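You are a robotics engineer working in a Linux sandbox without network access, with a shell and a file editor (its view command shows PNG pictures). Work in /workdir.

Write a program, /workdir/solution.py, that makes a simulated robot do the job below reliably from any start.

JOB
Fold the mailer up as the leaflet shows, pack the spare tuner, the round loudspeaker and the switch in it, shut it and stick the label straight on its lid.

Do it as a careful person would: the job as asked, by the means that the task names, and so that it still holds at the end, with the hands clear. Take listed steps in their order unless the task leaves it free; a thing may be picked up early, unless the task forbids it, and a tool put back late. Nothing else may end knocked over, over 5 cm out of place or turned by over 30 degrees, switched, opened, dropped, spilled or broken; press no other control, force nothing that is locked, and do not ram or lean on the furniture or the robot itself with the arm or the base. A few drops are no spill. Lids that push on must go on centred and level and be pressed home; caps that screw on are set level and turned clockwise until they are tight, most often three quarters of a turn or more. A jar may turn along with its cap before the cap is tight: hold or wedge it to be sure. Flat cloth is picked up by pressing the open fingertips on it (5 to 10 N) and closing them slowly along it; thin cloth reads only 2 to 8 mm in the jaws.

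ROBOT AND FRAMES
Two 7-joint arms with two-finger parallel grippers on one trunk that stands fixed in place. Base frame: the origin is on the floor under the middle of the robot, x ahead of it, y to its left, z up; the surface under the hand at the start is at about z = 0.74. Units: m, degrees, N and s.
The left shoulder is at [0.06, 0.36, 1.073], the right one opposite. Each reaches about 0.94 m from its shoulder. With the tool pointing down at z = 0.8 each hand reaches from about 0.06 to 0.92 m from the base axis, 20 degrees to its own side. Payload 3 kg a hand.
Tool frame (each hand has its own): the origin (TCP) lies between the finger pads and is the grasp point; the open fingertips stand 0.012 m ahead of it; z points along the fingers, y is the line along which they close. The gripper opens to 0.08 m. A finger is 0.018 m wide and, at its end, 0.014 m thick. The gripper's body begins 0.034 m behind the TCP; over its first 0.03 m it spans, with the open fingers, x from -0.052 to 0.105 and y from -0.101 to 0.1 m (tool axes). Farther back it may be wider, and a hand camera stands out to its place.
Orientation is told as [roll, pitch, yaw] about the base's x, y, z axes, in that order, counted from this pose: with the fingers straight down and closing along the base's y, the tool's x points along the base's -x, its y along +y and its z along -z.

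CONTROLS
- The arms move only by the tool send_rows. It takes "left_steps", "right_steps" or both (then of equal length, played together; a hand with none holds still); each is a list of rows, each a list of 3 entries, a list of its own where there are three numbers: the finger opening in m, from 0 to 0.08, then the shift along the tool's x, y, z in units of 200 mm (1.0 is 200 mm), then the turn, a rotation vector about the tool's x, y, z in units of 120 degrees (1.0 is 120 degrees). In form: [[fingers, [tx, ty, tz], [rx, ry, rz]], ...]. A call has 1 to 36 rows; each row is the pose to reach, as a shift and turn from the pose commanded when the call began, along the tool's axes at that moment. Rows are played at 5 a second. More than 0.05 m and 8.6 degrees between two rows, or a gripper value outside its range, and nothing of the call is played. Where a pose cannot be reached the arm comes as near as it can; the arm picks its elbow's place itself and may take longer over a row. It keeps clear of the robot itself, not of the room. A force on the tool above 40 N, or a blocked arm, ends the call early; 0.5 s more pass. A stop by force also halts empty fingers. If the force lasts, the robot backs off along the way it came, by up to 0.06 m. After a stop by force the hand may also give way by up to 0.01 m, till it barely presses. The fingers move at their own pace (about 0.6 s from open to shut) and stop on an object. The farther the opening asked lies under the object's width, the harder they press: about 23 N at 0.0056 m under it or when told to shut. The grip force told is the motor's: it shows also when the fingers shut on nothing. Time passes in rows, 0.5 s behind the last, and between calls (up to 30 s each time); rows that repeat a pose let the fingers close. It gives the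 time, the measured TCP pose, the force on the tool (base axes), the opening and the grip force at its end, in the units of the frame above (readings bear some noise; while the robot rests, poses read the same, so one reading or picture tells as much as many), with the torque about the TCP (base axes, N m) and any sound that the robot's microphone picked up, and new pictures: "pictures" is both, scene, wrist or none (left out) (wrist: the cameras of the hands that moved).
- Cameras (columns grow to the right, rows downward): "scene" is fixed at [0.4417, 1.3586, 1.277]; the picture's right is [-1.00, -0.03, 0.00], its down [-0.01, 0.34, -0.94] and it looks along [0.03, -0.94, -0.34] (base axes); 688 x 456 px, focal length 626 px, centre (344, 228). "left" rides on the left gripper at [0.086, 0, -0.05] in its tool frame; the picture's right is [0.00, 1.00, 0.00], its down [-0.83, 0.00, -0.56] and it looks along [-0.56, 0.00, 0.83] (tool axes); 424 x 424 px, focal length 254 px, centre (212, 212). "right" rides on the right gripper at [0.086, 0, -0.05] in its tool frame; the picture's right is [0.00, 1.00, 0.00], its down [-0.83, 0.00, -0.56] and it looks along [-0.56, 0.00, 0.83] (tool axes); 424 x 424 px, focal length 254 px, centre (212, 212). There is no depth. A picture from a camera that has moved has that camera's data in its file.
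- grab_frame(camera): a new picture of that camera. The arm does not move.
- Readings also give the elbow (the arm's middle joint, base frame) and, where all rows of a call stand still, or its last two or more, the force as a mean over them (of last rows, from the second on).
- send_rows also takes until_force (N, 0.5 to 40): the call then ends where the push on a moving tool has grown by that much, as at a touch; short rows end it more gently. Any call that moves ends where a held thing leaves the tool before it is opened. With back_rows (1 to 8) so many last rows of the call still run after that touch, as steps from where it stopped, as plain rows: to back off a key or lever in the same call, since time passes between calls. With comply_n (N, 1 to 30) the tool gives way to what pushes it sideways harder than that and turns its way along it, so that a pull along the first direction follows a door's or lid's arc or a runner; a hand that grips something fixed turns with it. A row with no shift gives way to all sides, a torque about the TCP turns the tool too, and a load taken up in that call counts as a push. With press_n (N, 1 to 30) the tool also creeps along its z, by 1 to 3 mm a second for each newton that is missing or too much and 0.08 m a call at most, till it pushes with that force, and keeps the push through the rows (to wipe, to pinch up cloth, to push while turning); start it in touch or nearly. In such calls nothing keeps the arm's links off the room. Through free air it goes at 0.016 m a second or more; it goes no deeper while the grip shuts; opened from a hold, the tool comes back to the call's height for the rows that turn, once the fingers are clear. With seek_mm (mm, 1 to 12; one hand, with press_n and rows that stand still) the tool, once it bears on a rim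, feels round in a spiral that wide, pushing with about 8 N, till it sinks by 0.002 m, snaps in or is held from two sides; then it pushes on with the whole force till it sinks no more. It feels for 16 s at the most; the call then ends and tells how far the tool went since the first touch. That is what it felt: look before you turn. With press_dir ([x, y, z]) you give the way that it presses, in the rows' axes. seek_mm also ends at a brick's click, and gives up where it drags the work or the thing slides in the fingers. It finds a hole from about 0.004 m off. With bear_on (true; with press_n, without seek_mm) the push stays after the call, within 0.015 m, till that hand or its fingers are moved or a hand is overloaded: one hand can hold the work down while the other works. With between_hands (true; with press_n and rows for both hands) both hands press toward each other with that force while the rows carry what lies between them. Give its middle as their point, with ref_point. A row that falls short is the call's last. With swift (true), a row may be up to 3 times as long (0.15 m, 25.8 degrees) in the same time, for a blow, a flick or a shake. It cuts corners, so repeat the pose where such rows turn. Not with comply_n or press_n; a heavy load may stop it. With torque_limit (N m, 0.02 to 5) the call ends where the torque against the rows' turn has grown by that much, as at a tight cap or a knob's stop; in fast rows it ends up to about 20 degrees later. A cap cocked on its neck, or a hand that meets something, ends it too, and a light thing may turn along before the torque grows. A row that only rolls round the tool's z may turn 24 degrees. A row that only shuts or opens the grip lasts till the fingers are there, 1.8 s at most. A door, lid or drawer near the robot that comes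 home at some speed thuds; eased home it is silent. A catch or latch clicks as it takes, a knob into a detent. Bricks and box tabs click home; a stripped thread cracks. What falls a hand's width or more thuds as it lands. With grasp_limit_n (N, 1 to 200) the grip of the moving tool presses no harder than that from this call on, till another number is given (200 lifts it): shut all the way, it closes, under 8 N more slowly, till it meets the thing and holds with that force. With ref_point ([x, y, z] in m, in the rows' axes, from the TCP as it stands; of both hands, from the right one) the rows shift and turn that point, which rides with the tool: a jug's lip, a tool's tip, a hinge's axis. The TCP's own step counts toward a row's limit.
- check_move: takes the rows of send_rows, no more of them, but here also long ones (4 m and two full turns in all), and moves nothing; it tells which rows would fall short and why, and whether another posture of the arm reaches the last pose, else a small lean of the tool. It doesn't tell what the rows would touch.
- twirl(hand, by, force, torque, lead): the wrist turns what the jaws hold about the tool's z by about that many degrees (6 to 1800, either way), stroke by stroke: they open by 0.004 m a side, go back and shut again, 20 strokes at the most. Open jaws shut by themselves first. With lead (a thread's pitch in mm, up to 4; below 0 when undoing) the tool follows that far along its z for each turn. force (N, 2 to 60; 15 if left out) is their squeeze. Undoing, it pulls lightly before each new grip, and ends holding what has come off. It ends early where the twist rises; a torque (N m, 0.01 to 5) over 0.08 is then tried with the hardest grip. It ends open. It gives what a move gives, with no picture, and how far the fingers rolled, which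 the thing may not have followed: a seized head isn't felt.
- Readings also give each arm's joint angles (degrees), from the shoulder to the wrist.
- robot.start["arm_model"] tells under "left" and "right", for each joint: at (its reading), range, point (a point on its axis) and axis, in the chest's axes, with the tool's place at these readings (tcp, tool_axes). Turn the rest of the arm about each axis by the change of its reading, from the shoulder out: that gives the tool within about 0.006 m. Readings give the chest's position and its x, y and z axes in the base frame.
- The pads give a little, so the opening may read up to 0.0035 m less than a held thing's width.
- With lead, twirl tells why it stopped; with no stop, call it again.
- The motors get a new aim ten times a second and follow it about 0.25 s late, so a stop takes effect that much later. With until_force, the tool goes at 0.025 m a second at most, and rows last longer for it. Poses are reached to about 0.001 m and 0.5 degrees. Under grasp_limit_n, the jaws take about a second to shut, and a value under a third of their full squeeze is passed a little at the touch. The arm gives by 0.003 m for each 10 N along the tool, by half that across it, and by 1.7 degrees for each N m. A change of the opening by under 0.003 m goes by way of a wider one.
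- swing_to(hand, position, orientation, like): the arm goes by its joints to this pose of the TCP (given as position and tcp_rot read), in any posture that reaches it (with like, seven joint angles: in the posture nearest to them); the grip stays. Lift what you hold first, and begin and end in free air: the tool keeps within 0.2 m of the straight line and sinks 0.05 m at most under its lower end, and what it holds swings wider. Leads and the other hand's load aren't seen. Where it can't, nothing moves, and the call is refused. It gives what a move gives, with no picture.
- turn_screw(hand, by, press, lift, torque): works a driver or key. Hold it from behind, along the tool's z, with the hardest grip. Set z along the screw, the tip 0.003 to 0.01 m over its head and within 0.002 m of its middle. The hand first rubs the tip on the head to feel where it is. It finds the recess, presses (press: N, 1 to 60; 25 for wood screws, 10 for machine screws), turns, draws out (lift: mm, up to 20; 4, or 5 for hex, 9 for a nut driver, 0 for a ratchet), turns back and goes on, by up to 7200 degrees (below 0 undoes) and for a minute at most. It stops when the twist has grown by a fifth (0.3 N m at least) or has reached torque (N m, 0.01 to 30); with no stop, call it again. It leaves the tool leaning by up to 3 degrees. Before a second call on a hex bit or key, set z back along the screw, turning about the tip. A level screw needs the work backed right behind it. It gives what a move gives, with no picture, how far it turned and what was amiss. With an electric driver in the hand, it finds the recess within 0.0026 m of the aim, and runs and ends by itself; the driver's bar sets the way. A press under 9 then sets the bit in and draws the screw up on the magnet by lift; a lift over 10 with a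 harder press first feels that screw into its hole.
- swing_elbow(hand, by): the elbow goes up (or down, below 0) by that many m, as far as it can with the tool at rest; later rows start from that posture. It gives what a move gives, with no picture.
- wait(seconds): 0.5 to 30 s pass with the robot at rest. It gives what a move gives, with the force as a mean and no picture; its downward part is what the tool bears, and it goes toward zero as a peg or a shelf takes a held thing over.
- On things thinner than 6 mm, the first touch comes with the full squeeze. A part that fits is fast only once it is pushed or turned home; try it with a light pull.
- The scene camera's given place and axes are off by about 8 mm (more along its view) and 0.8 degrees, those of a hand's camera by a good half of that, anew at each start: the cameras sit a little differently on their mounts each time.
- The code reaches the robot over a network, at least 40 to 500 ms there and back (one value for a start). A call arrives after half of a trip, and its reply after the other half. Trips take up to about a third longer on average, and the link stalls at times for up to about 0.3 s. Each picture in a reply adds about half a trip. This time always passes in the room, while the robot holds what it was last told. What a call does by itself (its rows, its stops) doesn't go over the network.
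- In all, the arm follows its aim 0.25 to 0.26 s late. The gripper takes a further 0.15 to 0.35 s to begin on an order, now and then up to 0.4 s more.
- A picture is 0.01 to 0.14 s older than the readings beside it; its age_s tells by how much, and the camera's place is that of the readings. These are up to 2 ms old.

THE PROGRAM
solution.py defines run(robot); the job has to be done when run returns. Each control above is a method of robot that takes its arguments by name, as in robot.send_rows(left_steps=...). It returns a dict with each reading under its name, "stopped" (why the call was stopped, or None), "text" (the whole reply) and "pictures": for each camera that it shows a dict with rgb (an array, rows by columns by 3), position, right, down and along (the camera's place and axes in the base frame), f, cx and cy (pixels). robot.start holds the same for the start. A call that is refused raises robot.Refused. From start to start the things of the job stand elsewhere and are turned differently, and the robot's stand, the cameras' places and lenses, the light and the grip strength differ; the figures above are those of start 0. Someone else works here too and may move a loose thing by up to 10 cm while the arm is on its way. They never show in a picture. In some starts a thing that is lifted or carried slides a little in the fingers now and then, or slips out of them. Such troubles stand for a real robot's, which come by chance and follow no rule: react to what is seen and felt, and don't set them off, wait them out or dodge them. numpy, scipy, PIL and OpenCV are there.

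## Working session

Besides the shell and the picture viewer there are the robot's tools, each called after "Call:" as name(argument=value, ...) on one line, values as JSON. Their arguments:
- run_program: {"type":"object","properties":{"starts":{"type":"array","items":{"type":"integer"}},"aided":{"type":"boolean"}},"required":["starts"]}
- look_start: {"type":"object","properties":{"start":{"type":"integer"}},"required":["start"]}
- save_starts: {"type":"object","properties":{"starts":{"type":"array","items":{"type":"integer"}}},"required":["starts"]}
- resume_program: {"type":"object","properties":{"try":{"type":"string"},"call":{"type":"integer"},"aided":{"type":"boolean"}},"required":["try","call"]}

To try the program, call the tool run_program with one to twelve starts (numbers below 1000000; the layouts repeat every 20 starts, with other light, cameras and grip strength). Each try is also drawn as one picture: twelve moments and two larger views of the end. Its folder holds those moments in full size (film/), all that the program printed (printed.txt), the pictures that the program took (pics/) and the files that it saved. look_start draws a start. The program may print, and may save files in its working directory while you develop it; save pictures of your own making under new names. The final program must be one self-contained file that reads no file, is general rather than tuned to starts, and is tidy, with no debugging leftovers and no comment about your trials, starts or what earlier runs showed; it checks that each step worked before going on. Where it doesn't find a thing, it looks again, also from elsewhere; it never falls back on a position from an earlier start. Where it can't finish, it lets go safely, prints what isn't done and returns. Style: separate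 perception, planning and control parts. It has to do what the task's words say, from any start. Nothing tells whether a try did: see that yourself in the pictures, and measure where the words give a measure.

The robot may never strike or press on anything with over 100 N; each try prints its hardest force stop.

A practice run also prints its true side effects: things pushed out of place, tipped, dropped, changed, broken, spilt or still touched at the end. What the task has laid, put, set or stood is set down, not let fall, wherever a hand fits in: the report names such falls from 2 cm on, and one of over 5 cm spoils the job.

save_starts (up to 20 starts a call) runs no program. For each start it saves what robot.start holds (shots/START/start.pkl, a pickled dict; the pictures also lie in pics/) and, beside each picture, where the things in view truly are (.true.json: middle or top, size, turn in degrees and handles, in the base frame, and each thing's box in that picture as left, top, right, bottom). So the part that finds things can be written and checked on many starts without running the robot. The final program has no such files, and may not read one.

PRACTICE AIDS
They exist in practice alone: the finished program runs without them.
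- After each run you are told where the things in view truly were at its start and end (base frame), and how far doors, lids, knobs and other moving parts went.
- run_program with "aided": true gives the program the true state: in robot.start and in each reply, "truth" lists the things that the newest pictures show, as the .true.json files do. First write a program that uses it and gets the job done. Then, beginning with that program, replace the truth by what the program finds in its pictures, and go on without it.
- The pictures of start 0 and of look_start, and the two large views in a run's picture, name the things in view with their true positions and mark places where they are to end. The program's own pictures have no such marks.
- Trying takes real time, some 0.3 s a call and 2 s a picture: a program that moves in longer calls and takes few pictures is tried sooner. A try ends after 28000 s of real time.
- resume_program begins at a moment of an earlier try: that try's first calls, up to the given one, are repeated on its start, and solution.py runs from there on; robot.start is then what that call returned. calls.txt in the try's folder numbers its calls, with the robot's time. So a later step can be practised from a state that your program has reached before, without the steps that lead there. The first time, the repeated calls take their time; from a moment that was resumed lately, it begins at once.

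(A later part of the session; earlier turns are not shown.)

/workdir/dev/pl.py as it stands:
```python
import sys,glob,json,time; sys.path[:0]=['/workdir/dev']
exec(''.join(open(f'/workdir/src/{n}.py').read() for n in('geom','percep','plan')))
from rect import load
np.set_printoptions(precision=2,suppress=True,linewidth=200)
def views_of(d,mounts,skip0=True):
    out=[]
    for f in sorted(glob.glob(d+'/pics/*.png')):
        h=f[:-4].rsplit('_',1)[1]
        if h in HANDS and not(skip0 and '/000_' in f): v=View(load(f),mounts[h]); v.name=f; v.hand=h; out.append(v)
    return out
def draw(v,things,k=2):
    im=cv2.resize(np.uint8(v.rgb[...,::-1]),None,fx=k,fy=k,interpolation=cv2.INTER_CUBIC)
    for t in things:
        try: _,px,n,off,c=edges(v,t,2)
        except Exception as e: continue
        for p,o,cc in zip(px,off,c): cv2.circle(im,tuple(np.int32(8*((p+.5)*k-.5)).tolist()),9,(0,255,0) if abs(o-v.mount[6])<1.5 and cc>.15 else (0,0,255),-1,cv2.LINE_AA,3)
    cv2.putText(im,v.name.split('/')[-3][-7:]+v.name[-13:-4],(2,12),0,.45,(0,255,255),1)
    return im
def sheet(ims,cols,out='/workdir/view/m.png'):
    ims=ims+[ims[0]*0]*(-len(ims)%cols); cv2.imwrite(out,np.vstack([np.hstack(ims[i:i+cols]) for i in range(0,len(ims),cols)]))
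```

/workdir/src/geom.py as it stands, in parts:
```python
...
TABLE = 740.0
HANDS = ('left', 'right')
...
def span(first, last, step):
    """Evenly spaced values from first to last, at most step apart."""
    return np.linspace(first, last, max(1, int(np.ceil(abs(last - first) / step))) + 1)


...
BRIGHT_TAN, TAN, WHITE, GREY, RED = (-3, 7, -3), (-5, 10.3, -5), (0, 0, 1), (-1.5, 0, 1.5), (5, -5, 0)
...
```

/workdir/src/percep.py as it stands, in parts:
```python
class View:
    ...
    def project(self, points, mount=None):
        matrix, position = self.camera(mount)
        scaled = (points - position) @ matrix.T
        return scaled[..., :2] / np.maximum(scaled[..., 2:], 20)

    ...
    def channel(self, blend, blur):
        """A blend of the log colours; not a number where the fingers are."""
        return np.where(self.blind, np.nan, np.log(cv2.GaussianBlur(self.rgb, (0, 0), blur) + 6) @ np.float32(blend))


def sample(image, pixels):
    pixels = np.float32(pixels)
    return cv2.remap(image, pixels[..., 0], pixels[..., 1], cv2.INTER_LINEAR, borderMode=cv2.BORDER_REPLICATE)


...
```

Call:
run_program(starts=[0,1,2,3,4,5,6,7,8,9], aided=true)

```text
start 0: the program ran to its end; ended at 44 s after 37 calls; force stops 0; side effects: none; picture: runs/060_start0/film.png
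truly, at the start (base frame, m): mailer middle [0.497, 0.007, 0.741], turned 40.0 degrees; spare tuner middle [0.531, 0.332, 0.753], turned -83.0 degrees; mailer inside top [0.495, 0.01, 0.743], turned 40.0 degrees; round loudspeaker middle [0.517, 0.411, 0.757], turned -173.0 degrees; switch middle [0.507, 0.491, 0.755], turned -173.0 degrees; label middle [0.452, -0.247, 0.815], turned -80.0 degrees; order board middle [0.517, 0.411, 0.743], turned -173.0 degrees; mailer left outer wall middle [0.405, -0.071, 0.741], turned to -0.0 degrees (shut 90.0, open 0.0); mailer left wall top middle [0.382, -0.091, 0.741], turned to 0.0 degrees (shut 90.0, open 0.0); mailer left back ear middle [0.359, -0.006, 0.741], turned to 0.0 degrees (shut 90.0, open 0.0); mailer left inner wall middle [0.359, -0.111, 0.741], turned to 0.0 degrees (shut 90.0, open 0.0); mailer left front ear middle [0.463, -0.127, 0.741], turned to -0.0 degrees (shut 90.0, open 0.0); mailer right lid wing middle [0.47, 0.196, 0.741], turned to 0.0 degrees (shut 90.0, open 0.0); mailer back wall middle [0.445, 0.069, 0.741], turned to -0.0 degrees (shut 90.0, open 0.0); mailer front wall middle [0.55, -0.054, 0.741], turned to 0.0 degrees (shut 90.0, open 0.0); mailer left lid wing middle [0.315, 0.064, 0.741], turned to 0.0 degrees (shut 90.0, open 0.0)
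truly, at the end (base frame, m): mailer middle [0.497, 0.007, 0.741], turned 40.0 degrees; spare tuner middle [0.531, 0.332, 0.753], turned -83.0 degrees; mailer inside top [0.495, 0.01, 0.743], turned 40.0 degrees; round loudspeaker middle [0.517, 0.411, 0.757], turned -173.0 degrees; switch middle [0.507, 0.491, 0.755], turned -173.0 degrees; label middle [0.452, -0.247, 0.815], turned -80.0 degrees; mailer right lid wing middle [0.47, 0.196, 0.741], turned to 0.0 degrees (shut 90.0, open 0.0); mailer tuck flap middle [0.344, 0.187, 0.741], turned to -0.0 degrees (shut 90.0, open 0.0); order board middle [0.517, 0.411, 0.743], turned -173.0 degrees; mailer lid middle [0.393, 0.129, 0.741], turned to -0.0 degrees (shut 90.0, open 0.0); mailer back wall middle [0.445, 0.069, 0.741], turned to -0.0 degrees (shut 90.0, open 0.0); mailer left back ear middle [0.359, -0.006, 0.741], turned to 0.0 degrees (shut 90.0, open 0.0); mailer right back ear middle [0.532, 0.141, 0.741], turned to 0.0 degrees (shut 90.0, open 0.0); mailer left lid wing middle [0.315, 0.064, 0.741], turned to 0.0 degrees (shut 90.0, open 0.0); mailer left outer wall middle [0.405, -0.071, 0.741], turned to -0.0 degrees (shut 90.0, open 0.0); mailer left wall top middle [0.382, -0.091, 0.741], turned to 0.0 degrees (shut 90.0, open 0.0)
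truly, parts that move: mailer left outer wall turns from 90 (shut) to 0 (open) degrees: -0 at the start, -0 to -0 on the way, -0 at the end; mailer left wall top turns from 90 (shut) to 0 (open) degrees: 0 at the start, 0 to 0 on the way, 0 at the end; mailer left back ear turns from 90 (shut) to 0 (open) degrees: 0 at the start, 0 to 0 on the way, 0 at the end; mailer left inner wall turns from 90 (shut) to 0 (open) degrees: 0 at the start, 0 to 0 on the way, 0 at the end; mailer left front ear turns from 90 (shut) to 0 (open) degrees: -0 at the start, -0 to -0 on the way, -0 at the end; mailer right lid wing turns from 90 (shut) to 0 (open) degrees: 0 at the start, 0 to 0 on the way, 0 at the end; mailer back wall turns from 90 (shut) to 0 (open) degrees: -0 at the start, -0 to -0 on the way, -0 at the end; mailer front wall turns from 90 (shut) to 0 (open) degrees: 0 at the start, 0 to 0 on the way, 0 at the end

start 1: the program ran to its end; ended at 48 s after 37 calls; force stops 0; side effects: none; picture: runs/060_start1/film.png
truly, at the start (base frame, m): mailer middle [0.544, -0.058, 0.741], turned 39.0 degrees; spare tuner middle [0.648, 0.411, 0.753], turned 26.0 degrees; mailer inside top [0.542, -0.055, 0.743], turned 39.0 degrees; round loudspeaker middle [0.578, 0.372, 0.757], turned -64.0 degrees; switch middle [0.507, 0.337, 0.755], turned -64.0 degrees; label middle [0.497, -0.402, 0.815], turned -76.0 degrees; mailer front wall middle [0.595, -0.121, 0.741], turned to 0.0 degrees (shut 90.0, open 0.0); mailer left front ear middle [0.506, -0.191, 0.741], turned to -0.0 degrees (shut 90.0, open 0.0); mailer left outer wall middle [0.45, -0.134, 0.741], turned to -0.0 degrees (shut 90.0, open 0.0); mailer right front ear middle [0.682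, -0.049, 0.741], turned to -0.0 degrees (shut 90.0, open 0.0); mailer left wall top middle [0.426, -0.153, 0.741], turned to 0.0 degrees (shut 90.0, open 0.0); mailer leaflet middle [0.833, -0.058, 0.873], turned -95.0 degrees; order board middle [0.578, 0.372, 0.743], turned -64.0 degrees; mailer left inner wall middle [0.402, -0.172, 0.741], turned to 0.0 degrees (shut 90.0, open 0.0); mailer right outer wall middle [0.639, 0.018, 0.741], turned to -0.0 degrees (shut 90.0, open 0.0); mailer back wall middle [0.493, 0.005, 0.741], turned to -0.0 degrees (shut 90.0, open 0.0)
truly, at the end (base frame, m): mailer middle [0.544, -0.058, 0.741], turned 39.0 degrees; spare tuner middle [0.648, 0.411, 0.753], turned 26.0 degrees; mailer inside top [0.542, -0.055, 0.743], turned 39.0 degrees; round loudspeaker middle [0.578, 0.372, 0.757], turned -64.0 degrees; switch middle [0.507, 0.337, 0.755], turned -64.0 degrees; label middle [0.497, -0.402, 0.815], turned -76.0 degrees; mailer tuck flap middle [0.396, 0.126, 0.741], turned to -0.0 degrees (shut 90.0, open 0.0); order board middle [0.578, 0.372, 0.743], turned -64.0 degrees; mailer back wall middle [0.493, 0.005, 0.741], turned to -0.0 degrees (shut 90.0, open 0.0); mailer left back ear middle [0.406, -0.067, 0.741], turned to 0.0 degrees (shut 90.0, open 0.0); mailer right lid wing middle [0.523, 0.131, 0.741], turned to 0.0 degrees (shut 90.0, open 0.0); mailer lid middle [0.444, 0.067, 0.741], turned to -0.0 degrees (shut 90.0, open 0.0); mailer left lid wing middle [0.364, 0.003, 0.741], turned to 0.0 degrees (shut 90.0, open 0.0); mailer left outer wall middle [0.45, -0.134, 0.741], turned to -0.0 degrees (shut 90.0, open 0.0); mailer left wall top middle [0.426, -0.153, 0.741], turned to 0.0 degrees (shut 90.0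, open 0.0); mailer left inner wall middle [0.402, -0.172, 0.741], turned to 0.0 degrees (shut 90.0, open 0.0)
truly, parts that move: mailer front wall turns from 90 (shut) to 0 (open) degrees: 0 at the start, 0 to 0 on the way, 0 at the end; mailer left front ear turns from 90 (shut) to 0 (open) degrees: -0 at the start, -0 to -0 on the way, -0 at the end; mailer left outer wall turns from 90 (shut) to 0 (open) degrees: -0 at the start, -0 to -0 on the way, -0 at the end; mailer right front ear turns from 90 (shut) to 0 (open) degrees: -0 at the start, -0 to -0 on the way, -0 at the end; mailer left wall top turns from 90 (shut) to 0 (open) degrees: 0 at the start, 0 to 0 on the way, 0 at the end; mailer left inner wall turns from 90 (shut) to 0 (open) degrees: 0 at the start, 0 to 0 on the way, 0 at the end; mailer right outer wall turns from 90 (shut) to 0 (open) degrees: -0 at the start, -0 to -0 on the way, -0 at the end; mailer back wall turns from 90 (shut) to 0 (open) degrees: -0 at the start, -0 to -0 on the way, -0 at the end

start 2: the program ran to its end; ended at 51 s after 36 calls; force stops 0; side effects: none; picture: runs/060_start2/film.png
truly, at the start (base frame, m): mailer middle [0.314, -0.048, 0.741], turned -85.0 degrees; spare tuner middle [0.418, 0.311, 0.753], turned -145.0 degrees; mailer inside top [0.318, -0.048, 0.743], turned -85.0 degrees; round loudspeaker middle [0.481, 0.36, 0.757], turned 125.0 degrees; switch middle [0.546, 0.406, 0.755], turned 125.0 degrees; label middle [0.317, -0.341, 0.815], turned -92.0 degrees; order board middle [0.481, 0.36, 0.743], turned 125.0 degrees; mailer leaflet middle [0.733, -0.134, 0.873], turned -92.0 degrees; mailer right lid wing middle [0.484, -0.135, 0.741], turned to 0.0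 degrees (shut 90.0, open 0.0); mailer tuck flap middle [0.549, -0.027, 0.741], turned to -0.0 degrees (shut 90.0, open 0.0); mailer lid middle [0.473, -0.034, 0.741], turned to -0.0 degrees (shut 90.0, open 0.0); mailer right back ear middle [0.403, -0.154, 0.741], turned to 0.0 degrees (shut 90.0, open 0.0); mailer back wall middle [0.395, -0.041, 0.741], turned to -0.0 degrees (shut 90.0, open 0.0); mailer left inner wall middle [0.297, 0.133, 0.741], turned to 0.0 degrees (shut 90.0, open 0.0); mailer left lid wing middle [0.465, 0.068, 0.741], turned to 0.0 degrees (shut 90.0, open 0.0); mailer right outer wall middle [0.325, -0.169, 0.741], turned to -0.0 degrees (shut 90.0, open 0.0)
truly, at the end (base frame, m): mailer middle [0.314, -0.048, 0.741], turned -85.0 degrees; spare tuner middle [0.418, 0.311, 0.753], turned -145.0 degrees; mailer inside top [0.318, -0.048, 0.743], turned -85.0 degrees; label middle [0.317, -0.341, 0.815], turned -92.0 degrees; order board middle [0.481, 0.36, 0.743], turned 125.0 degrees; mailer left inner wall middle [0.297, 0.133, 0.741], turned to 0.0 degrees (shut 90.0, open 0.0); mailer front wall middle [0.233, -0.055, 0.741], turned to 0.0 degrees (shut 90.0, open 0.0); mailer back wall middle [0.395, -0.041, 0.741], turned to -0.0 degrees (shut 90.0, open 0.0); mailer left outer wall middle [0.303, 0.072, 0.741], turned to -0.0 degrees (shut 90.0, open 0.0); mailer left wall top middle [0.3, 0.103, 0.741], turned to 0.0 degrees (shut 90.0, open 0.0); mailer left front ear middle [0.224, 0.057, 0.741], turned to -0.0 degrees (shut 90.0, open 0.0); mailer right outer wall middle [0.325, -0.169, 0.741], turned to -0.0 degrees (shut 90.0, open 0.0); mailer left back ear middle [0.383, 0.072, 0.741], turned to 0.0 degrees (shut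 90.0, open 0.0); mailer right front ear middle [0.245, -0.168, 0.741], turned to -0.0 degrees (shut 90.0, open 0.0); mailer left lid wing middle [0.465, 0.068, 0.741], turned to 0.0 degrees (shut 90.0, open 0.0); mailer right back ear middle [0.403, -0.154, 0.741], turned to 0.0 degrees (shut 90.0, open 0.0)
truly, parts that move: mailer right lid wing turns from 90 (shut) to 0 (open) degrees: 0 at the start, 0 to 0 on the way, 0 at the end; mailer tuck flap turns from 90 (shut) to 0 (open) degrees: -0 at the start, -0 to -0 on the way, -0 at the end; mailer lid turns from 90 (shut) to 0 (open) degrees: -0 at the start, -0 to -0 on the way, -0 at the end; mailer right back ear turns from 90 (shut) to 0 (open) degrees: 0 at the start, 0 to 0 on the way, 0 at the end; mailer back wall turns from 90 (shut) to 0 (open) degrees: -0 at the start, -0 to -0 on the way, -0 at the end; mailer left inner wall turns from 90 (shut) to 0 (open) degrees: 0 at the start, 0 to 0 on the way, 0 at the end; mailer left lid wing turns from 90 (shut) to 0 (open) degrees: 0 at the start, 0 to 0 on the way, 0 at the end; mailer right outer wall turns from 90 (shut) to 0 (open) degrees: -0 at the start, -0 to -0 on the way, -0 at the end

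start 3: the program ran to its end; ended at 50 s after 36 calls; force stops 0; side effects: none; picture: runs/060_start3/film.png
truly, at the start (base frame, m): mailer middle [0.407, -0.033, 0.742], turned -119.0 degrees; spare tuner middle [0.458, 0.212, 0.753], turned -71.0 degrees; mailer inside top [0.411, -0.035, 0.743], turned -119.0 degrees; round loudspeaker middle [0.429, 0.287, 0.757], turned -161.0 degrees; switch middle [0.402, 0.362, 0.755], turned -161.0 degrees; label middle [0.396, -0.409, 0.815], turned -117.0 degrees; order board middle [0.429, 0.287, 0.743], turned -161.0 degrees; mailer right lid wing middle [0.5, -0.2, 0.742], turned to 0.0 degrees (shut 90.0, open 0.0); mailer lid middle [0.548, -0.11, 0.742], turned to -0.0 degrees (shut 90.0, open 0.0); mailer tuck flap middle [0.615, -0.146, 0.742], turned to 0.0 degrees (shut 90.0, open 0.0); mailer right back ear middle [0.423, -0.171, 0.742], turned to -0.0 degrees (shut 90.0, open 0.0); mailer leaflet middle [0.768, -0.146, 0.873], turned -99.0 degrees; mailer left inner wall middle [0.495, 0.127, 0.742], turned to 0.0 degrees (shut 90.0, open 0.0); mailer back wall middle [0.479, -0.072, 0.742], turned to -0.0 degrees (shut 90.0, open 0.0); mailer left wall top middle [0.48, 0.1, 0.742], turned to 0.0 degrees (shut 90.0, open 0.0); mailer left lid wing middle [0.598, -0.021, 0.742], turned to 0.0 degrees (shut 90.0, open 0.0)
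truly, at the end (base frame, m): mailer middle [0.407, -0.033, 0.742], turned -119.0 degrees; spare tuner middle [0.458, 0.212, 0.753], turned -71.0 degrees; mailer inside top [0.411, -0.035, 0.743], turned -119.0 degrees; round loudspeaker middle [0.429, 0.287, 0.757], turned -161.0 degrees; switch middle [0.402, 0.362, 0.755], turned -161.0 degrees; label middle [0.396, -0.409, 0.815], turned -117.0 degrees; order board middle [0.429, 0.287, 0.743], turned -161.0 degrees; mailer left front ear middle [0.392, 0.105, 0.742], turned to -0.0 degrees (shut 90.0, open 0.0); mailer left inner wall middle [0.495, 0.127, 0.742], turned to 0.0 degrees (shut 90.0, open 0.0); mailer front wall middle [0.337, 0.006, 0.742], turned to 0.0 degrees (shut 90.0, open 0.0); mailer right outer wall middle [0.349, -0.139, 0.742], turned to -0.0 degrees (shut 90.0, open 0.0); mailer back wall middle [0.479, -0.072, 0.742], turned to -0.0 degrees (shut 90.0, open 0.0); mailer left wall top middle [0.48, 0.1, 0.742], turned to 0.0 degrees (shut 90.0, open 0.0); mailer right front ear middle [0.283, -0.094, 0.742], turned to -0.0 degrees (shut 90.0, open 0.0); mailer right wall top middle [0.335, -0.166, 0.742], turned to 0.0 degrees (shut 90.0, open 0.0); mailer right back ear middle [0.423, -0.171, 0.742], turned to -0.0 degrees (shut 90.0, open 0.0)
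truly, parts that move: mailer right lid wing turns from 90 (shut) to 0 (open) degrees: 0 at the start, 0 to 0 on the way, 0 at the end; mailer lid turns from 90 (shut) to 0 (open) degrees: -0 at the start, -0 to -0 on the way, -0 at the end; mailer tuck flap turns from 90 (shut) to 0 (open) degrees: 0 at the start, 0 to 0 on the way, 0 at the end; mailer right back ear turns from 90 (shut) to 0 (open) degrees: -0 at the start, -0 to -0 on the way, -0 at the end; mailer left inner wall turns from 90 (shut) to 0 (open) degrees: 0 at the start, 0 to 0 on the way, 0 at the end; mailer back wall turns from 90 (shut) to 0 (open) degrees: -0 at the start, -0 to -0 on the way, -0 at the end; mailer left wall top turns from 90 (shut) to 0 (open) degrees: 0 at the start, 0 to 0 on the way, 0 at the end; mailer left lid wing turns from 90 (shut) to 0 (open) degrees: 0 at the start, 0 to 0 on the way, 0 at the end

start 4: the program ran to its end; ended at 58 s after 36 calls; force stops 0; side effects: none; picture: runs/060_start4/film.png
truly, at the start (base frame, m): mailer middle [0.338, 0.045, 0.741], turned -97.0 degrees; spare tuner middle [0.459, 0.368, 0.753], turned -51.0 degrees; mailer inside top [0.342, 0.045, 0.743], turned -97.0 degrees; round loudspeaker middle [0.406, 0.428, 0.757], turned -141.0 degrees; switch middle [0.355, 0.49, 0.755], turned -141.0 degrees; label middle [0.335, -0.245, 0.815], turned -109.0 degrees; mailer tuck flap middle [0.573, 0.017, 0.741], turned to -0.0 degrees (shut 90.0, open 0.0); mailer lid middle [0.498, 0.026, 0.741], turned to -0.0 degrees (shut 90.0, open 0.0); mailer right lid wing middle [0.486, -0.075, 0.741], turned to 0.0 degrees (shut 90.0, open 0.0); mailer left lid wing middle [0.511, 0.127, 0.741], turned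 to 0.0 degrees (shut 90.0, open 0.0); mailer leaflet middle [0.736, 0.159, 0.873], turned -77.0 degrees; mailer back wall middle [0.419, 0.036, 0.741], turned to -0.0 degrees (shut 90.0, open 0.0); mailer right back ear middle [0.404, -0.077, 0.741], turned to 0.0 degrees (shut 90.0, open 0.0); mailer left back ear middle [0.431, 0.148, 0.741], turned to 0.0 degrees (shut 90.0, open 0.0); order board middle [0.406, 0.428, 0.743], turned -141.0 degrees; mailer right outer wall middle [0.324, -0.075, 0.741], turned to -0.0 degrees (shut 90.0, open 0.0)
truly, at the end (base frame, m): mailer middle [0.338, 0.045, 0.741], turned -97.0 degrees; spare tuner middle [0.459, 0.368, 0.753], turned -51.0 degrees; mailer inside top [0.342, 0.045, 0.743], turned -97.0 degrees; round loudspeaker middle [0.406, 0.428, 0.757], turned -141.0 degrees; switch middle [0.355, 0.49, 0.755], turned -141.0 degrees; label middle [0.335, -0.245, 0.815], turned -109.0 degrees; mailer left inner wall middle [0.36, 0.226, 0.741], turned to 0.0 degrees (shut 90.0, open 0.0); mailer left wall top middle [0.357, 0.196, 0.741], turned to 0.0 degrees (shut 90.0, open 0.0); order board middle [0.406, 0.428, 0.743], turned -141.0 degrees; mailer left outer wall middle [0.353, 0.165, 0.741], turned to -0.0 degrees (shut 90.0, open 0.0); mailer left back ear middle [0.431, 0.148, 0.741], turned to 0.0 degrees (shut 90.0, open 0.0); mailer left front ear middle [0.273, 0.167, 0.741], turned to -0.0 degrees (shut 90.0, open 0.0); mailer front wall middle [0.258, 0.055, 0.741], turned to 0.0 degrees (shut 90.0, open 0.0); mailer left lid wing middle [0.511, 0.127, 0.741], turned to 0.0 degrees (shut 90.0, open 0.0); mailer back wall middle [0.419, 0.036, 0.741], turned to -0.0 degrees (shut 90.0, open 0.0);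 mailer right outer wall middle [0.324, -0.075, 0.741], turned to -0.0 degrees (shut 90.0, open 0.0)
truly, parts that move: mailer tuck flap turns from 90 (shut) to 0 (open) degrees: -0 at the start, -0 to -0 on the way, -0 at the end; mailer lid turns from 90 (shut) to 0 (open) degrees: -0 at the start, -0 to -0 on the way, -0 at the end; mailer right lid wing turns from 90 (shut) to 0 (open) degrees: 0 at the start, 0 to 0 on the way, 0 at the end; mailer left lid wing turns from 90 (shut) to 0 (open) degrees: 0 at the start, 0 to 0 on the way, 0 at the end; mailer back wall turns from 90 (shut) to 0 (open) degrees: -0 at the start, -0 to -0 on the way, -0 at the end; mailer right back ear turns from 90 (shut) to 0 (open) degrees: 0 at the start, 0 to 0 on the way, 0 at the end; mailer left back ear turns from 90 (shut) to 0 (open) degrees: 0 at the start, 0 to 0 on the way, 0 at the end; mailer right outer wall turns from 90 (shut) to 0 (open) degrees: -0 at the start, -0 to -0 on the way, -0 at the end

start 5: the program ran to its end; ended at 46 s after 38 calls; force stops 0; side effects: none; picture: runs/060_start5/film.png
truly, at the start (base frame, m): mailer middle [0.461, -0.034, 0.741], turned -64.0 degrees; spare tuner middle [0.737, 0.243, 0.753], turned -43.0 degrees; mailer inside top [0.464, -0.033, 0.743], turned -64.0 degrees; round loudspeaker middle [0.675, 0.293, 0.757], turned -133.0 degrees; switch middle [0.616, 0.347, 0.755], turned -133.0 degrees; label middle [0.522, -0.422, 0.815], turned -99.0 degrees; mailer right inner wall middle [0.541, -0.198, 0.741], turned to 0.0 degrees (shut 90.0, open 0.0); label feeder middle [0.571, -0.429, 0.777], turned -99.0 degrees; mailer right wall top middle [0.527, -0.171, 0.741], turned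 to 0.0 degrees (shut 90.0, open 0.0); mailer right back ear middle [0.582, -0.101, 0.741], turned to 0.0 degrees (shut 90.0, open 0.0); mailer right outer wall middle [0.514, -0.143, 0.741], turned to -0.0 degrees (shut 90.0, open 0.0); mailer leaflet middle [0.881, -0.11, 0.873], turned -99.0 degrees; mailer right lid wing middle [0.65, -0.055, 0.741], turned to 0.0 degrees (shut 90.0, open 0.0); order board middle [0.675, 0.293, 0.743], turned -133.0 degrees; mailer left lid wing middle [0.56, 0.128, 0.741], turned to 0.0 degrees (shut 90.0, open 0.0); mailer right front ear middle [0.439, -0.171, 0.741], turned to -0.0 degrees (shut 90.0, open 0.0)
truly, at the end (base frame, m): mailer middle [0.461, -0.034, 0.741], turned -64.0 degrees; spare tuner middle [0.737, 0.243, 0.753], turned -43.0 degrees; mailer inside top [0.464, -0.033, 0.743], turned -64.0 degrees; round loudspeaker middle [0.675, 0.293, 0.757], turned -133.0 degrees; switch middle [0.616, 0.347, 0.755], turned -133.0 degrees; label middle [0.522, -0.422, 0.815], turned -99.0 degrees; mailer left inner wall middle [0.38, 0.129, 0.741], turned to 0.0 degrees (shut 90.0, open 0.0); mailer left wall top middle [0.394, 0.102, 0.741], turned to 0.0 degrees (shut 90.0, open 0.0); mailer front wall middle [0.388, -0.07, 0.741], turned to 0.0 degrees (shut 90.0, open 0.0); mailer back wall middle [0.533, 0.001, 0.741], turned to -0.0 degrees (shut 90.0, open 0.0); mailer left outer wall middle [0.407, 0.074, 0.741], turned to -0.0 degrees (shut 90.0, open 0.0); mailer left back ear middle [0.482, 0.102, 0.741], turned to 0.0 degrees (shut 90.0, open 0.0); mailer left front ear middle [0.339, 0.032, 0.741], turned to -0.0 degrees (shut 90.0, open 0.0); mailer left lid wing middle [0.56, 0.128, 0.741], turned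 to 0.0 degrees (shut 90.0, open 0.0); mailer right outer wall middle [0.514, -0.143, 0.741], turned to -0.0 degrees (shut 90.0, open 0.0); mailer right front ear middle [0.439, -0.171, 0.741], turned to -0.0 degrees (shut 90.0, open 0.0)
truly, parts that move: mailer right inner wall turns from 90 (shut) to 0 (open) degrees: 0 at the start, 0 to 0 on the way, 0 at the end; mailer right wall top turns from 90 (shut) to 0 (open) degrees: 0 at the start, 0 to 0 on the way, 0 at the end; mailer right back ear turns from 90 (shut) to 0 (open) degrees: 0 at the start, 0 to 0 on the way, 0 at the end; mailer right outer wall turns from 90 (shut) to 0 (open) degrees: -0 at the start, -0 to -0 on the way, -0 at the end; mailer right lid wing turns from 90 (shut) to 0 (open) degrees: 0 at the start, 0 to 0 on the way, 0 at the end; mailer left lid wing turns from 90 (shut) to 0 (open) degrees: 0 at the start, 0 to 0 on the way, 0 at the end; mailer right front ear turns from 90 (shut) to 0 (open) degrees: -0 at the start, -0 to -0 on the way, -0 at the end; mailer back wall turns from 90 (shut) to 0 (open) degrees: -0 at the start, -0 to -0 on the way, -0 at the end

start 6: the program ran to its end; ended at 45 s after 36 calls; force stops 0; side effects: none; picture: runs/060_start6/film.png
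truly, at the start (base frame, m): mailer middle [0.381, -0.037, 0.741], turned -117.0 degrees; spare tuner middle [0.29, 0.207, 0.753], turned -135.0 degrees; mailer inside top [0.384, -0.039, 0.743], turned -117.0 degrees; round loudspeaker middle [0.344, 0.266, 0.757], turned 135.0 degrees; switch middle [0.4, 0.323, 0.755], turned 135.0 degrees; label middle [0.424, -0.388, 0.815], turned -81.0 degrees; mailer left inner wall middle [0.464, 0.125, 0.741], turned to 0.0 degrees (shut 90.0, open 0.0); mailer leaflet middle [0.733, -0.047, 0.873], turned -79.0 degrees; mailer tuck flap middle [0.591, -0.144, 0.741], turned to -0.0 degrees (shut 90.0, open 0.0); order board middle [0.344, 0.266, 0.743], turned 135.0 degrees; mailer left wall top middle [0.45, 0.098, 0.741], turned to 0.0 degrees (shut 90.0, open 0.0); mailer right lid wing middle [0.478, -0.201, 0.741], turned to 0.0 degrees (shut 90.0, open 0.0); mailer lid middle [0.523, -0.11, 0.741], turned to -0.0 degrees (shut 90.0, open 0.0); mailer left outer wall middle [0.436, 0.071, 0.741], turned to -0.0 degrees (shut 90.0, open 0.0); label feeder middle [0.474, -0.38, 0.777], turned -81.0 degrees; mailer left front ear middle [0.361, 0.1, 0.741], turned to -0.0 degrees (shut 90.0, open 0.0)
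truly, at the end (base frame, m): mailer middle [0.381, -0.037, 0.741], turned -117.0 degrees; spare tuner middle [0.29, 0.207, 0.753], turned -135.0 degrees; mailer inside top [0.384, -0.039, 0.743], turned -117.0 degrees; round loudspeaker middle [0.344, 0.266, 0.757], turned 135.0 degrees; switch middle [0.4, 0.323, 0.755], turned 135.0 degrees; label middle [0.424, -0.388, 0.815], turned -81.0 degrees; order board middle [0.344, 0.266, 0.743], turned 135.0 degrees; mailer left inner wall middle [0.464, 0.125, 0.741], turned to 0.0 degrees (shut 90.0, open 0.0); mailer front wall middle [0.309, 0.0, 0.741], turned to 0.0 degrees (shut 90.0, open 0.0); mailer left front ear middle [0.361, 0.1, 0.741], turned to -0.0 degrees (shut 90.0, open 0.0); mailer left wall top middle [0.45, 0.098, 0.741], turned to 0.0 degrees (shut 90.0, open 0.0); mailer right outer wall middle [0.325, -0.144, 0.741], turned to -0.0 degrees (shut 90.0, open 0.0); mailer back wall middle [0.453, -0.074, 0.741], turned to -0.0 degrees (shut 90.0, open 0.0); mailer right front ear middle [0.258, -0.101, 0.741], turned to -0.0 degrees (shut 90.0, open 0.0); mailer right wall top middle [0.311, -0.172, 0.741], turned to 0.0 degrees (shut 90.0, open 0.0); mailer left outer wall middle [0.436, 0.071, 0.741], turned to -0.0 degrees (shut 90.0, open 0.0)
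truly, parts that move: mailer left inner wall turns from 90 (shut) to 0 (open) degrees: 0 at the start, 0 to 0 on the way, 0 at the end; mailer tuck flap turns from 90 (shut) to 0 (open) degrees: -0 at the start, -0 to -0 on the way, -0 at the end; mailer left wall top turns from 90 (shut) to 0 (open) degrees: 0 at the start, 0 to 0 on the way, 0 at the end; mailer right lid wing turns from 90 (shut) to 0 (open) degrees: 0 at the start, 0 to 0 on the way, 0 at the end; mailer lid turns from 90 (shut) to 0 (open) degrees: -0 at the start, -0 to -0 on the way, -0 at the end; mailer left outer wall turns from 90 (shut) to 0 (open) degrees: -0 at the start, -0 to -0 on the way, -0 at the end; mailer left front ear turns from 90 (shut) to 0 (open) degrees: -0 at the start, -0 to -0 on the way, -0 at the end; mailer left lid wing turns from 90 (shut) to 0 (open) degrees: 0 at the start, 0 to 0 on the way, 0 at the end

start 7: the program ran to its end; ended at 48 s after 36 calls; force stops 0; side effects: none; picture: runs/060_start7/film.png
truly, at the start (base frame, m): mailer middle [0.538, -0.096, 0.741], turned 34.0 degrees; spare tuner middle [0.58, 0.326, 0.753], turned 166.0 degrees; mailer inside top [0.536, -0.093, 0.743], turned 34.0 degrees; round loudspeaker middle [0.659, 0.311, 0.757], turned 76.0 degrees; switch middle [0.737, 0.292, 0.755], turned 76.0 degrees; label middle [0.454, -0.414, 0.815], turned -114.0 degrees; order board middle [0.659, 0.311, 0.743], turned 76.0 degrees; mailer left outer wall middle [0.437, -0.163, 0.741], turned to -0.0 degrees (shut 90.0, open 0.0); mailer left front ear middle [0.488, -0.225, 0.741], turned to -0.0 degrees (shut 90.0, open 0.0); mailer front wall middle [0.583, -0.163, 0.741], turned to 0.0 degrees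 (shut 90.0, open 0.0); mailer left wall top middle [0.411, -0.18, 0.741], turned to 0.0 degrees (shut 90.0, open 0.0); mailer left back ear middle [0.4, -0.092, 0.741], turned to 0.0 degrees (shut 90.0, open 0.0); mailer back wall middle [0.493, -0.028, 0.741], turned to -0.0 degrees (shut 90.0, open 0.0); mailer left inner wall middle [0.386, -0.197, 0.741], turned to 0.0 degrees (shut 90.0, open 0.0); mailer right lid wing middle [0.534, 0.095, 0.741], turned to 0.0 degrees (shut 90.0, open 0.0); mailer tuck flap middle [0.408, 0.101, 0.741], turned to -0.0 degrees (shut 90.0, open 0.0)
truly, at the end (base frame, m): mailer middle [0.538, -0.096, 0.741], turned 34.0 degrees; spare tuner middle [0.58, 0.326, 0.753], turned 166.0 degrees; mailer inside top [0.536, -0.093, 0.743], turned 34.0 degrees; round loudspeaker middle [0.659, 0.311, 0.757], turned 76.0 degrees; switch middle [0.737, 0.292, 0.755], turned 76.0 degrees; label middle [0.454, -0.414, 0.815], turned -114.0 degrees; mailer back wall middle [0.493, -0.028, 0.741], turned to -0.0 degrees (shut 90.0, open 0.0); mailer left back ear middle [0.4, -0.092, 0.741], turned to 0.0 degrees (shut 90.0, open 0.0); mailer tuck flap middle [0.408, 0.101, 0.741], turned to -0.0 degrees (shut 90.0, open 0.0); mailer left outer wall middle [0.437, -0.163, 0.741], turned to -0.0 degrees (shut 90.0, open 0.0); mailer left lid wing middle [0.364, -0.018, 0.741], turned to 0.0 degrees (shut 90.0, open 0.0); mailer lid middle [0.449, 0.038, 0.741], turned to -0.0 degrees (shut 90.0, open 0.0); mailer left wall top middle [0.411, -0.18, 0.741], turned to 0.0 degrees (shut 90.0, open 0.0); mailer left inner wall middle [0.386, -0.197, 0.741], turned to 0.0 degrees (shut 90.0, open 0.0); mailer right lid wing middle [0.534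, 0.095, 0.741], turned to 0.0 degrees (shut 90.0, open 0.0); mailer front wall middle [0.583, -0.163, 0.741], turned to 0.0 degrees (shut 90.0, open 0.0)
truly, parts that move: mailer left outer wall turns from 90 (shut) to 0 (open) degrees: -0 at the start, -0 to -0 on the way, -0 at the end; mailer left front ear turns from 90 (shut) to 0 (open) degrees: -0 at the start, -0 to -0 on the way, -0 at the end; mailer front wall turns from 90 (shut) to 0 (open) degrees: 0 at the start, 0 to 0 on the way, 0 at the end; mailer left wall top turns from 90 (shut) to 0 (open) degrees: 0 at the start, 0 to 0 on the way, 0 at the end; mailer left back ear turns from 90 (shut) to 0 (open) degrees: 0 at the start, 0 to 0 on the way, 0 at the end; mailer back wall turns from 90 (shut) to 0 (open) degrees: -0 at the start, -0 to -0 on the way, -0 at the end; mailer left inner wall turns from 90 (shut) to 0 (open) degrees: 0 at the start, 0 to 0 on the way, 0 at the end; mailer right lid wing turns from 90 (shut) to 0 (open) degrees: 0 at the start, 0 to 0 on the way, 0 at the end

start 8: the program ran to its end; ended at 42 s after 37 calls; force stops 0; side effects: none; picture: runs/060_start8/film.png
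truly, at the start (base frame, m): mailer middle [0.352, -0.083, 0.741], turned -62.0 degrees; spare tuner middle [0.314, 0.198, 0.753], turned -169.0 degrees; mailer inside top [0.356, -0.082, 0.743], turned -62.0 degrees; round loudspeaker middle [0.392, 0.218, 0.757], turned 101.0 degrees; switch middle [0.47, 0.233, 0.755], turned 101.0 degrees; label middle [0.439, -0.483, 0.815], turned -73.0 degrees; mailer right back ear middle [0.475, -0.147, 0.741], turned to 0.0 degrees (shut 90.0, open 0.0); mailer right wall top middle [0.423, -0.218, 0.741], turned to 0.0 degrees (shut 90.0, open 0.0); mailer right inner wall middle [0.437, -0.245, 0.741], turned to 0.0 degrees (shut 90.0, open 0.0); mailer right outer wall middle [0.408, -0.191, 0.741], turned to -0.0 degrees (shut 90.0, open 0.0); mailer right lid wing middle [0.542, -0.099, 0.741], turned to 0.0 degrees (shut 90.0, open 0.0); mailer right front ear middle [0.334, -0.221, 0.741], turned to -0.0 degrees (shut 90.0, open 0.0); mailer back wall middle [0.424, -0.046, 0.741], turned to -0.0 degrees (shut 90.0, open 0.0); mailer lid middle [0.494, -0.009, 0.741], turned to -0.0 degrees (shut 90.0, open 0.0); mailer front wall middle [0.281, -0.121, 0.741], turned to 0.0 degrees (shut 90.0, open 0.0); mailer tuck flap middle [0.561, 0.026, 0.741], turned to -0.0 degrees (shut 90.0, open 0.0)
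truly, at the end (base frame, m): mailer middle [0.352, -0.083, 0.741], turned -62.0 degrees; spare tuner middle [0.314, 0.198, 0.753], turned -169.0 degrees; mailer inside top [0.356, -0.082, 0.743], turned -62.0 degrees; round loudspeaker middle [0.392, 0.218, 0.757], turned 101.0 degrees; switch middle [0.47, 0.233, 0.755], turned 101.0 degrees; label middle [0.439, -0.483, 0.815], turned -73.0 degrees; order board middle [0.392, 0.218, 0.743], turned 101.0 degrees; mailer front wall middle [0.281, -0.121, 0.741], turned to 0.0 degrees (shut 90.0, open 0.0); mailer left outer wall middle [0.296, 0.024, 0.741], turned to -0.0 degrees (shut 90.0, open 0.0); mailer back wall middle [0.424, -0.046, 0.741], turned to -0.0 degrees (shut 90.0, open 0.0); mailer left front ear middle [0.229, -0.02, 0.741], turned to -0.0 degrees (shut 90.0, open 0.0); mailer left lid wing middle [0.448, 0.082, 0.741], turned to 0.0 degrees (shut 90.0, open 0.0); mailer left wall top middle [0.282, 0.051, 0.741], turned to 0.0 degrees (shut 90.0, open 0.0); mailer left back ear middle [0.37, 0.054, 0.741], turned to 0.0 degrees (shut 90.0, open 0.0); mailer left inner wall middle [0.268, 0.078, 0.741], turned to 0.0 degrees (shut 90.0, open 0.0); mailer right outer wall middle [0.408, -0.191, 0.741], turned to -0.0 degrees (shut 90.0, open 0.0)
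truly, parts that move: mailer right back ear turns from 90 (shut) to 0 (open) degrees: 0 at the start, 0 to 0 on the way, 0 at the end; mailer right wall top turns from 90 (shut) to 0 (open) degrees: 0 at the start, 0 to 0 on the way, 0 at the end; mailer right inner wall turns from 90 (shut) to 0 (open) degrees: 0 at the start, 0 to 0 on the way, 0 at the end; mailer right outer wall turns from 90 (shut) to 0 (open) degrees: -0 at the start, -0 to -0 on the way, -0 at the end; mailer right lid wing turns from 90 (shut) to 0 (open) degrees: 0 at the start, 0 to 0 on the way, 0 at the end; mailer right front ear turns from 90 (shut) to 0 (open) degrees: -0 at the start, -0 to -0 on the way, -0 at the end; mailer back wall turns from 90 (shut) to 0 (open) degrees: -0 at the start, -0 to -0 on the way, -0 at the end; mailer lid turns from 90 (shut) to 0 (open) degrees: -0 at the start, -0 to -0 on the way, -0 at the end

start 9: the program ran to its end; ended at 44 s after 37 calls; force stops 0; side effects: none; picture: runs/060_start9/film.png
truly, at the start (base frame, m): mailer middle [0.345, 0.073, 0.741], turned -83.0 degrees; spare tuner middle [0.432, 0.495, 0.753], turned 65.0 degrees; mailer inside top [0.349, 0.073, 0.743], turned -83.0 degrees; round loudspeaker middle [0.402, 0.42, 0.757], turned -25.0 degrees; switch middle [0.369, 0.347, 0.755], turned -25.0 degrees; label middle [0.432, -0.363, 0.815], turned -104.0 degrees; order board middle [0.402, 0.42, 0.743], turned -25.0 degrees; mailer right lid wing middle [0.517, -0.009, 0.741], turned to 0.0 degrees (shut 90.0, open 0.0); mailer leaflet middle [0.783, -0.049, 0.873], turned -97.0 degrees; mailer right back ear middle [0.438, -0.03, 0.741], turned to 0.0 degrees (shut 90.0, open 0.0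); mailer lid middle [0.504, 0.092, 0.741], turned to -0.0 degrees (shut 90.0, open 0.0); mailer tuck flap middle [0.579, 0.102, 0.741], turned to -0.0 degrees (shut 90.0, open 0.0); mailer back wall middle [0.426, 0.083, 0.741], turned to -0.0 degrees (shut 90.0, open 0.0); mailer right outer wall middle [0.36, -0.047, 0.741], turned to -0.0 degrees (shut 90.0, open 0.0); mailer right wall top middle [0.363, -0.078, 0.741], turned to 0.0 degrees (shut 90.0, open 0.0); mailer left inner wall middle [0.323, 0.254, 0.741], turned to 0.0 degrees (shut 90.0, open 0.0)
truly, at the end (base frame, m): mailer middle [0.345, 0.073, 0.741], turned -83.0 degrees; spare tuner middle [0.432, 0.495, 0.753], turned 65.0 degrees; mailer inside top [0.349, 0.073, 0.743], turned -83.0 degrees; round loudspeaker middle [0.402, 0.42, 0.757], turned -25.0 degrees; switch middle [0.369, 0.347, 0.755], turned -25.0 degrees; label middle [0.432, -0.363, 0.815], turned -104.0 degrees; mailer left inner wall middle [0.323, 0.254, 0.741], turned to 0.0 degrees (shut 90.0, open 0.0); mailer left back ear middle [0.41, 0.195, 0.741], turned to 0.0 degrees (shut 90.0, open 0.0); mailer left wall top middle [0.327, 0.224, 0.741], turned to 0.0 degrees (shut 90.0, open 0.0); order board middle [0.402, 0.42, 0.743], turned -25.0 degrees; mailer left outer wall middle [0.33, 0.193, 0.741], turned to -0.0 degrees (shut 90.0, open 0.0); mailer left lid wing middle [0.493, 0.194, 0.741], turned to 0.0 degrees (shut 90.0, open 0.0); mailer left front ear middle [0.252, 0.176, 0.741], turned to -0.0 degrees (shut 90.0, open 0.0); mailer front wall middle [0.265, 0.063, 0.741], turned to 0.0 degrees (shut 90.0, open 0.0); mailer back wall middle [0.426, 0.083, 0.741], turned to -0.0 degrees (shut 90.0, open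 0.0); mailer right front ear middle [0.28, -0.049, 0.741], turned to -0.0 degrees (shut 90.0, open 0.0)
truly, parts that move: mailer right lid wing turns from 90 (shut) to 0 (open) degrees: 0 at the start, 0 to 0 on the way, 0 at the end; mailer right back ear turns from 90 (shut) to 0 (open) degrees: 0 at the start, 0 to 0 on the way, 0 at the end; mailer lid turns from 90 (shut) to 0 (open) degrees: -0 at the start, -0 to -0 on the way, -0 at the end; mailer tuck flap turns from 90 (shut) to 0 (open) degrees: -0 at the start, -0 to -0 on the way, -0 at the end; mailer back wall turns from 90 (shut) to 0 (open) degrees: -0 at the start, -0 to -0 on the way, -0 at the end; mailer right outer wall turns from 90 (shut) to 0 (open) degrees: -0 at the start, -0 to -0 on the way, -0 at the end; mailer right wall top turns from 90 (shut) to 0 (open) degrees: 0 at the start, 0 to 0 on the way, 0 at the end; mailer left inner wall turns from 90 (shut) to 0 (open) degrees: 0 at the start, 0 to 0 on the way, 0 at the end
```

```bash
cd /workdir; for s in 0 1 2 3 4 5 6 7 8 9; do echo "$s: $(grep -v 'sight.* 1 ' runs/060_start$s/log.txt | cut -c1-150 | tr '\n' '|')"; done; cat > dev/x0.py <<'E'
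exec(open('/workdir/dev/pl.py').read())
for d in sorted(glob.glob('runs/060_*')):
    M={h:np.zeros(7) for h in HANDS}; V=views_of(d,M); o=d[-7:]
    xs=np.arange(170,421,10); pts=np.stack(np.meshgrid(xs,span(-450,550,10),TABLE,indexing='ij'),-1)[:,:,0]
    for b in (RED,):
        P=np.concatenate([sample(v.channel(b,1.2),v.project(pts)) for v in V[:2]],1); print(o,np.int32(np.nan_to_num(np.nanmedian(P,1))*20))
E
python dev/x0.py
```

```text
0: wall -584.0 err [0.4 0.1] 0.11 [np.float64(0.98), np.float64(0.98), np.float64(0.98), np.float64(0.98), np.float64(0.98), np.float64(0.98)]|
1: wall -684.0 err [ 0.6 -0. ] -0.7 [np.float64(0.98), np.float64(0.98), np.float64(0.98), np.float64(0.98), np.float64(0.98), np.float64(0.98)]|
2: wall -676.0 err [-0.1  0.1] 0.18 [np.float64(0.98), np.float64(0.97), np.float64(0.98), np.float64(0.98), np.float64(0.97), np.float64(0.96)]|
3: wall -732.0 err [-0.2 -0.2] 0.02 [np.float64(0.98), np.float64(0.98), np.float64(0.98), np.float64(0.98), np.float64(0.98), np.float64(0.98)]|
4:   # 1 head pan, tilt: [10.5, 57.1]|  # 2 head pan, tilt: [10.5, 57.1]|  # 3 head pan, tilt: [10.5, 57.1]|  # 5 head pan, tilt: [10.5, 57.1]|  # 6 head pan, tilt: [10.5, 57.1]|  # 7 head pan, tilt: [10.5, 57.1]|  # 9 head pan, tilt: [10.5, 57.1]|  # 10 head pan, tilt: [10.5, 57.1]|  # 11 head pan, tilt: [10.5, 57.1]|  # 12 head pan, tilt: [10.5, 57.1]|  # 13 head pan, tilt: [10.5, 57.1]|  # 15 head pan, tilt: [10.5, 57.1]|  # 16 head pan, tilt: [10.5, 57.1]|  # 17 head pan, tilt: [10.5, 57.1]|  # 19 head pan, tilt: [10.5, 57.1]|  # 20 head pan, tilt: [10.5, 57.1]|  # 21 head pan, tilt: [10.5, 57.1]|  # 23 head pan, tilt: [10.5, 57.1]|  # 24 head pan, tilt: [10.5, 57.1]|  # 25 head pan, tilt: [10.5, 57.1]|  # 26 head pan, tilt: [10.5, 57.1]|  # 27 head pan, tilt: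 [10.5, 57.1]|  # 29 head pan, tilt: [10.5, 57.1]|  # 30 head pan, tilt: [10.5, 57.1]|  # 31 head pan, tilt: [10.5, 57.1]|  # 33 head pan, tilt: [10.5, 57.1]|  # 34 head pan, tilt: [10.5, 57.1]|  # 35 head pan, tilt: [10.5, 57.1]|wall -592.0 err [-0.7  0.3] -0.04 [np.float64(0.98), np.float64(0.98), np.float64(0.98), np.float64(0.98), np.float64(0.98), np.float64(0.98)]|
5: wall -716.0 err [ 0.5 -0.8] 0.48 [np.float64(0.98), np.float64(0.98), np.float64(0.96), np.float64(0.98), np.float64(0.98), np.float64(0.98)]|
6: wall -752.0 err [-0.5 -0.6] -0.56 [np.float64(0.98), np.float64(0.98), np.float64(0.98), np.float64(0.98), np.float64(0.98), np.float64(0.98)]|
7: wall -692.0 err [0.4 0.8] 0.91 [np.float64(0.98), np.float64(0.98), np.float64(0.98), np.float64(0.98), np.float64(0.98), np.float64(0.98)]|
8: wall -740.0 err [ 0.2 -0.6] -0.16 [np.float64(0.96), np.float64(0.97), np.float64(0.98), np.float64(0.97), np.float64(0.97), np.float64(0.97)]|
9: wall -640.0 err [-0.1 -0.7] -0.14 [np.float64(0.98), np.float64(0.97), np.float64(0.94), np.float64(0.97), np.float64(0.97), np.float64(0.97)]|
_start0 [ 0  0  0  0  0  0  0 11  9  6  6  6  6 17 17 18 18 19 18 17 16 17 17 16 17 19]
_start1 [ 0  0  0  0  0  0  0  8  6  5  4  5 11 17 18 18 19 19 18 16 16 17 16 16 16 17]
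_start2 [ 0  0  0  0  0  0 28 24 24 21 19 19 18 18 18 19 19 18 18 18 19 19 17 17 18 19]
_start3 [ 0  0  0  0  0  0 11 20 18 18 19 19 19 18 17 17 17 17 17 16 16 16 16 15 15 15]
_start4 [ 0  0  0  0  0  0  0 14 13 11 11 13 11 11 11 11 11 11 11 11 11 11 11 11 11 12]
_start5 [ 0  0  0  0  0  0  0 13 12  7  8  6  6  6  6  7  8 12 17 16 17 19 20 20 18 17]
_start6 [ 0  0  0  0  0  0 23 21 20 18 18 17 17 16 17 16 16 16 15 15 16 16 16 15 15 16]
_start7 [ 0  0  0  0  0  0  0 11 11 10  9 10 16 24 25 25 26 25 24 23 22 23 22 22 23 23]
_start8 [ 0  0  0  0  0  0  8 18 16 15 14 15 15 15 15 14 14 15 15 14 14 14 15 15 14 15]
_start9 [ 0  0  0  0  0  0  8 21 18 20 21 21 21 19 18 18 18 18 18 18 18 19 19 18 19 19]/workdir/dev/x0.py:6: RuntimeWarning: All-NaN slice encountered
  P=np.concatenate([sample(v.channel(b,1.2),v.project(pts)) for v in V[:2]],1); print(o,np.int32(np.nan_to_num(np.nanmedian(P,1))*20))
```

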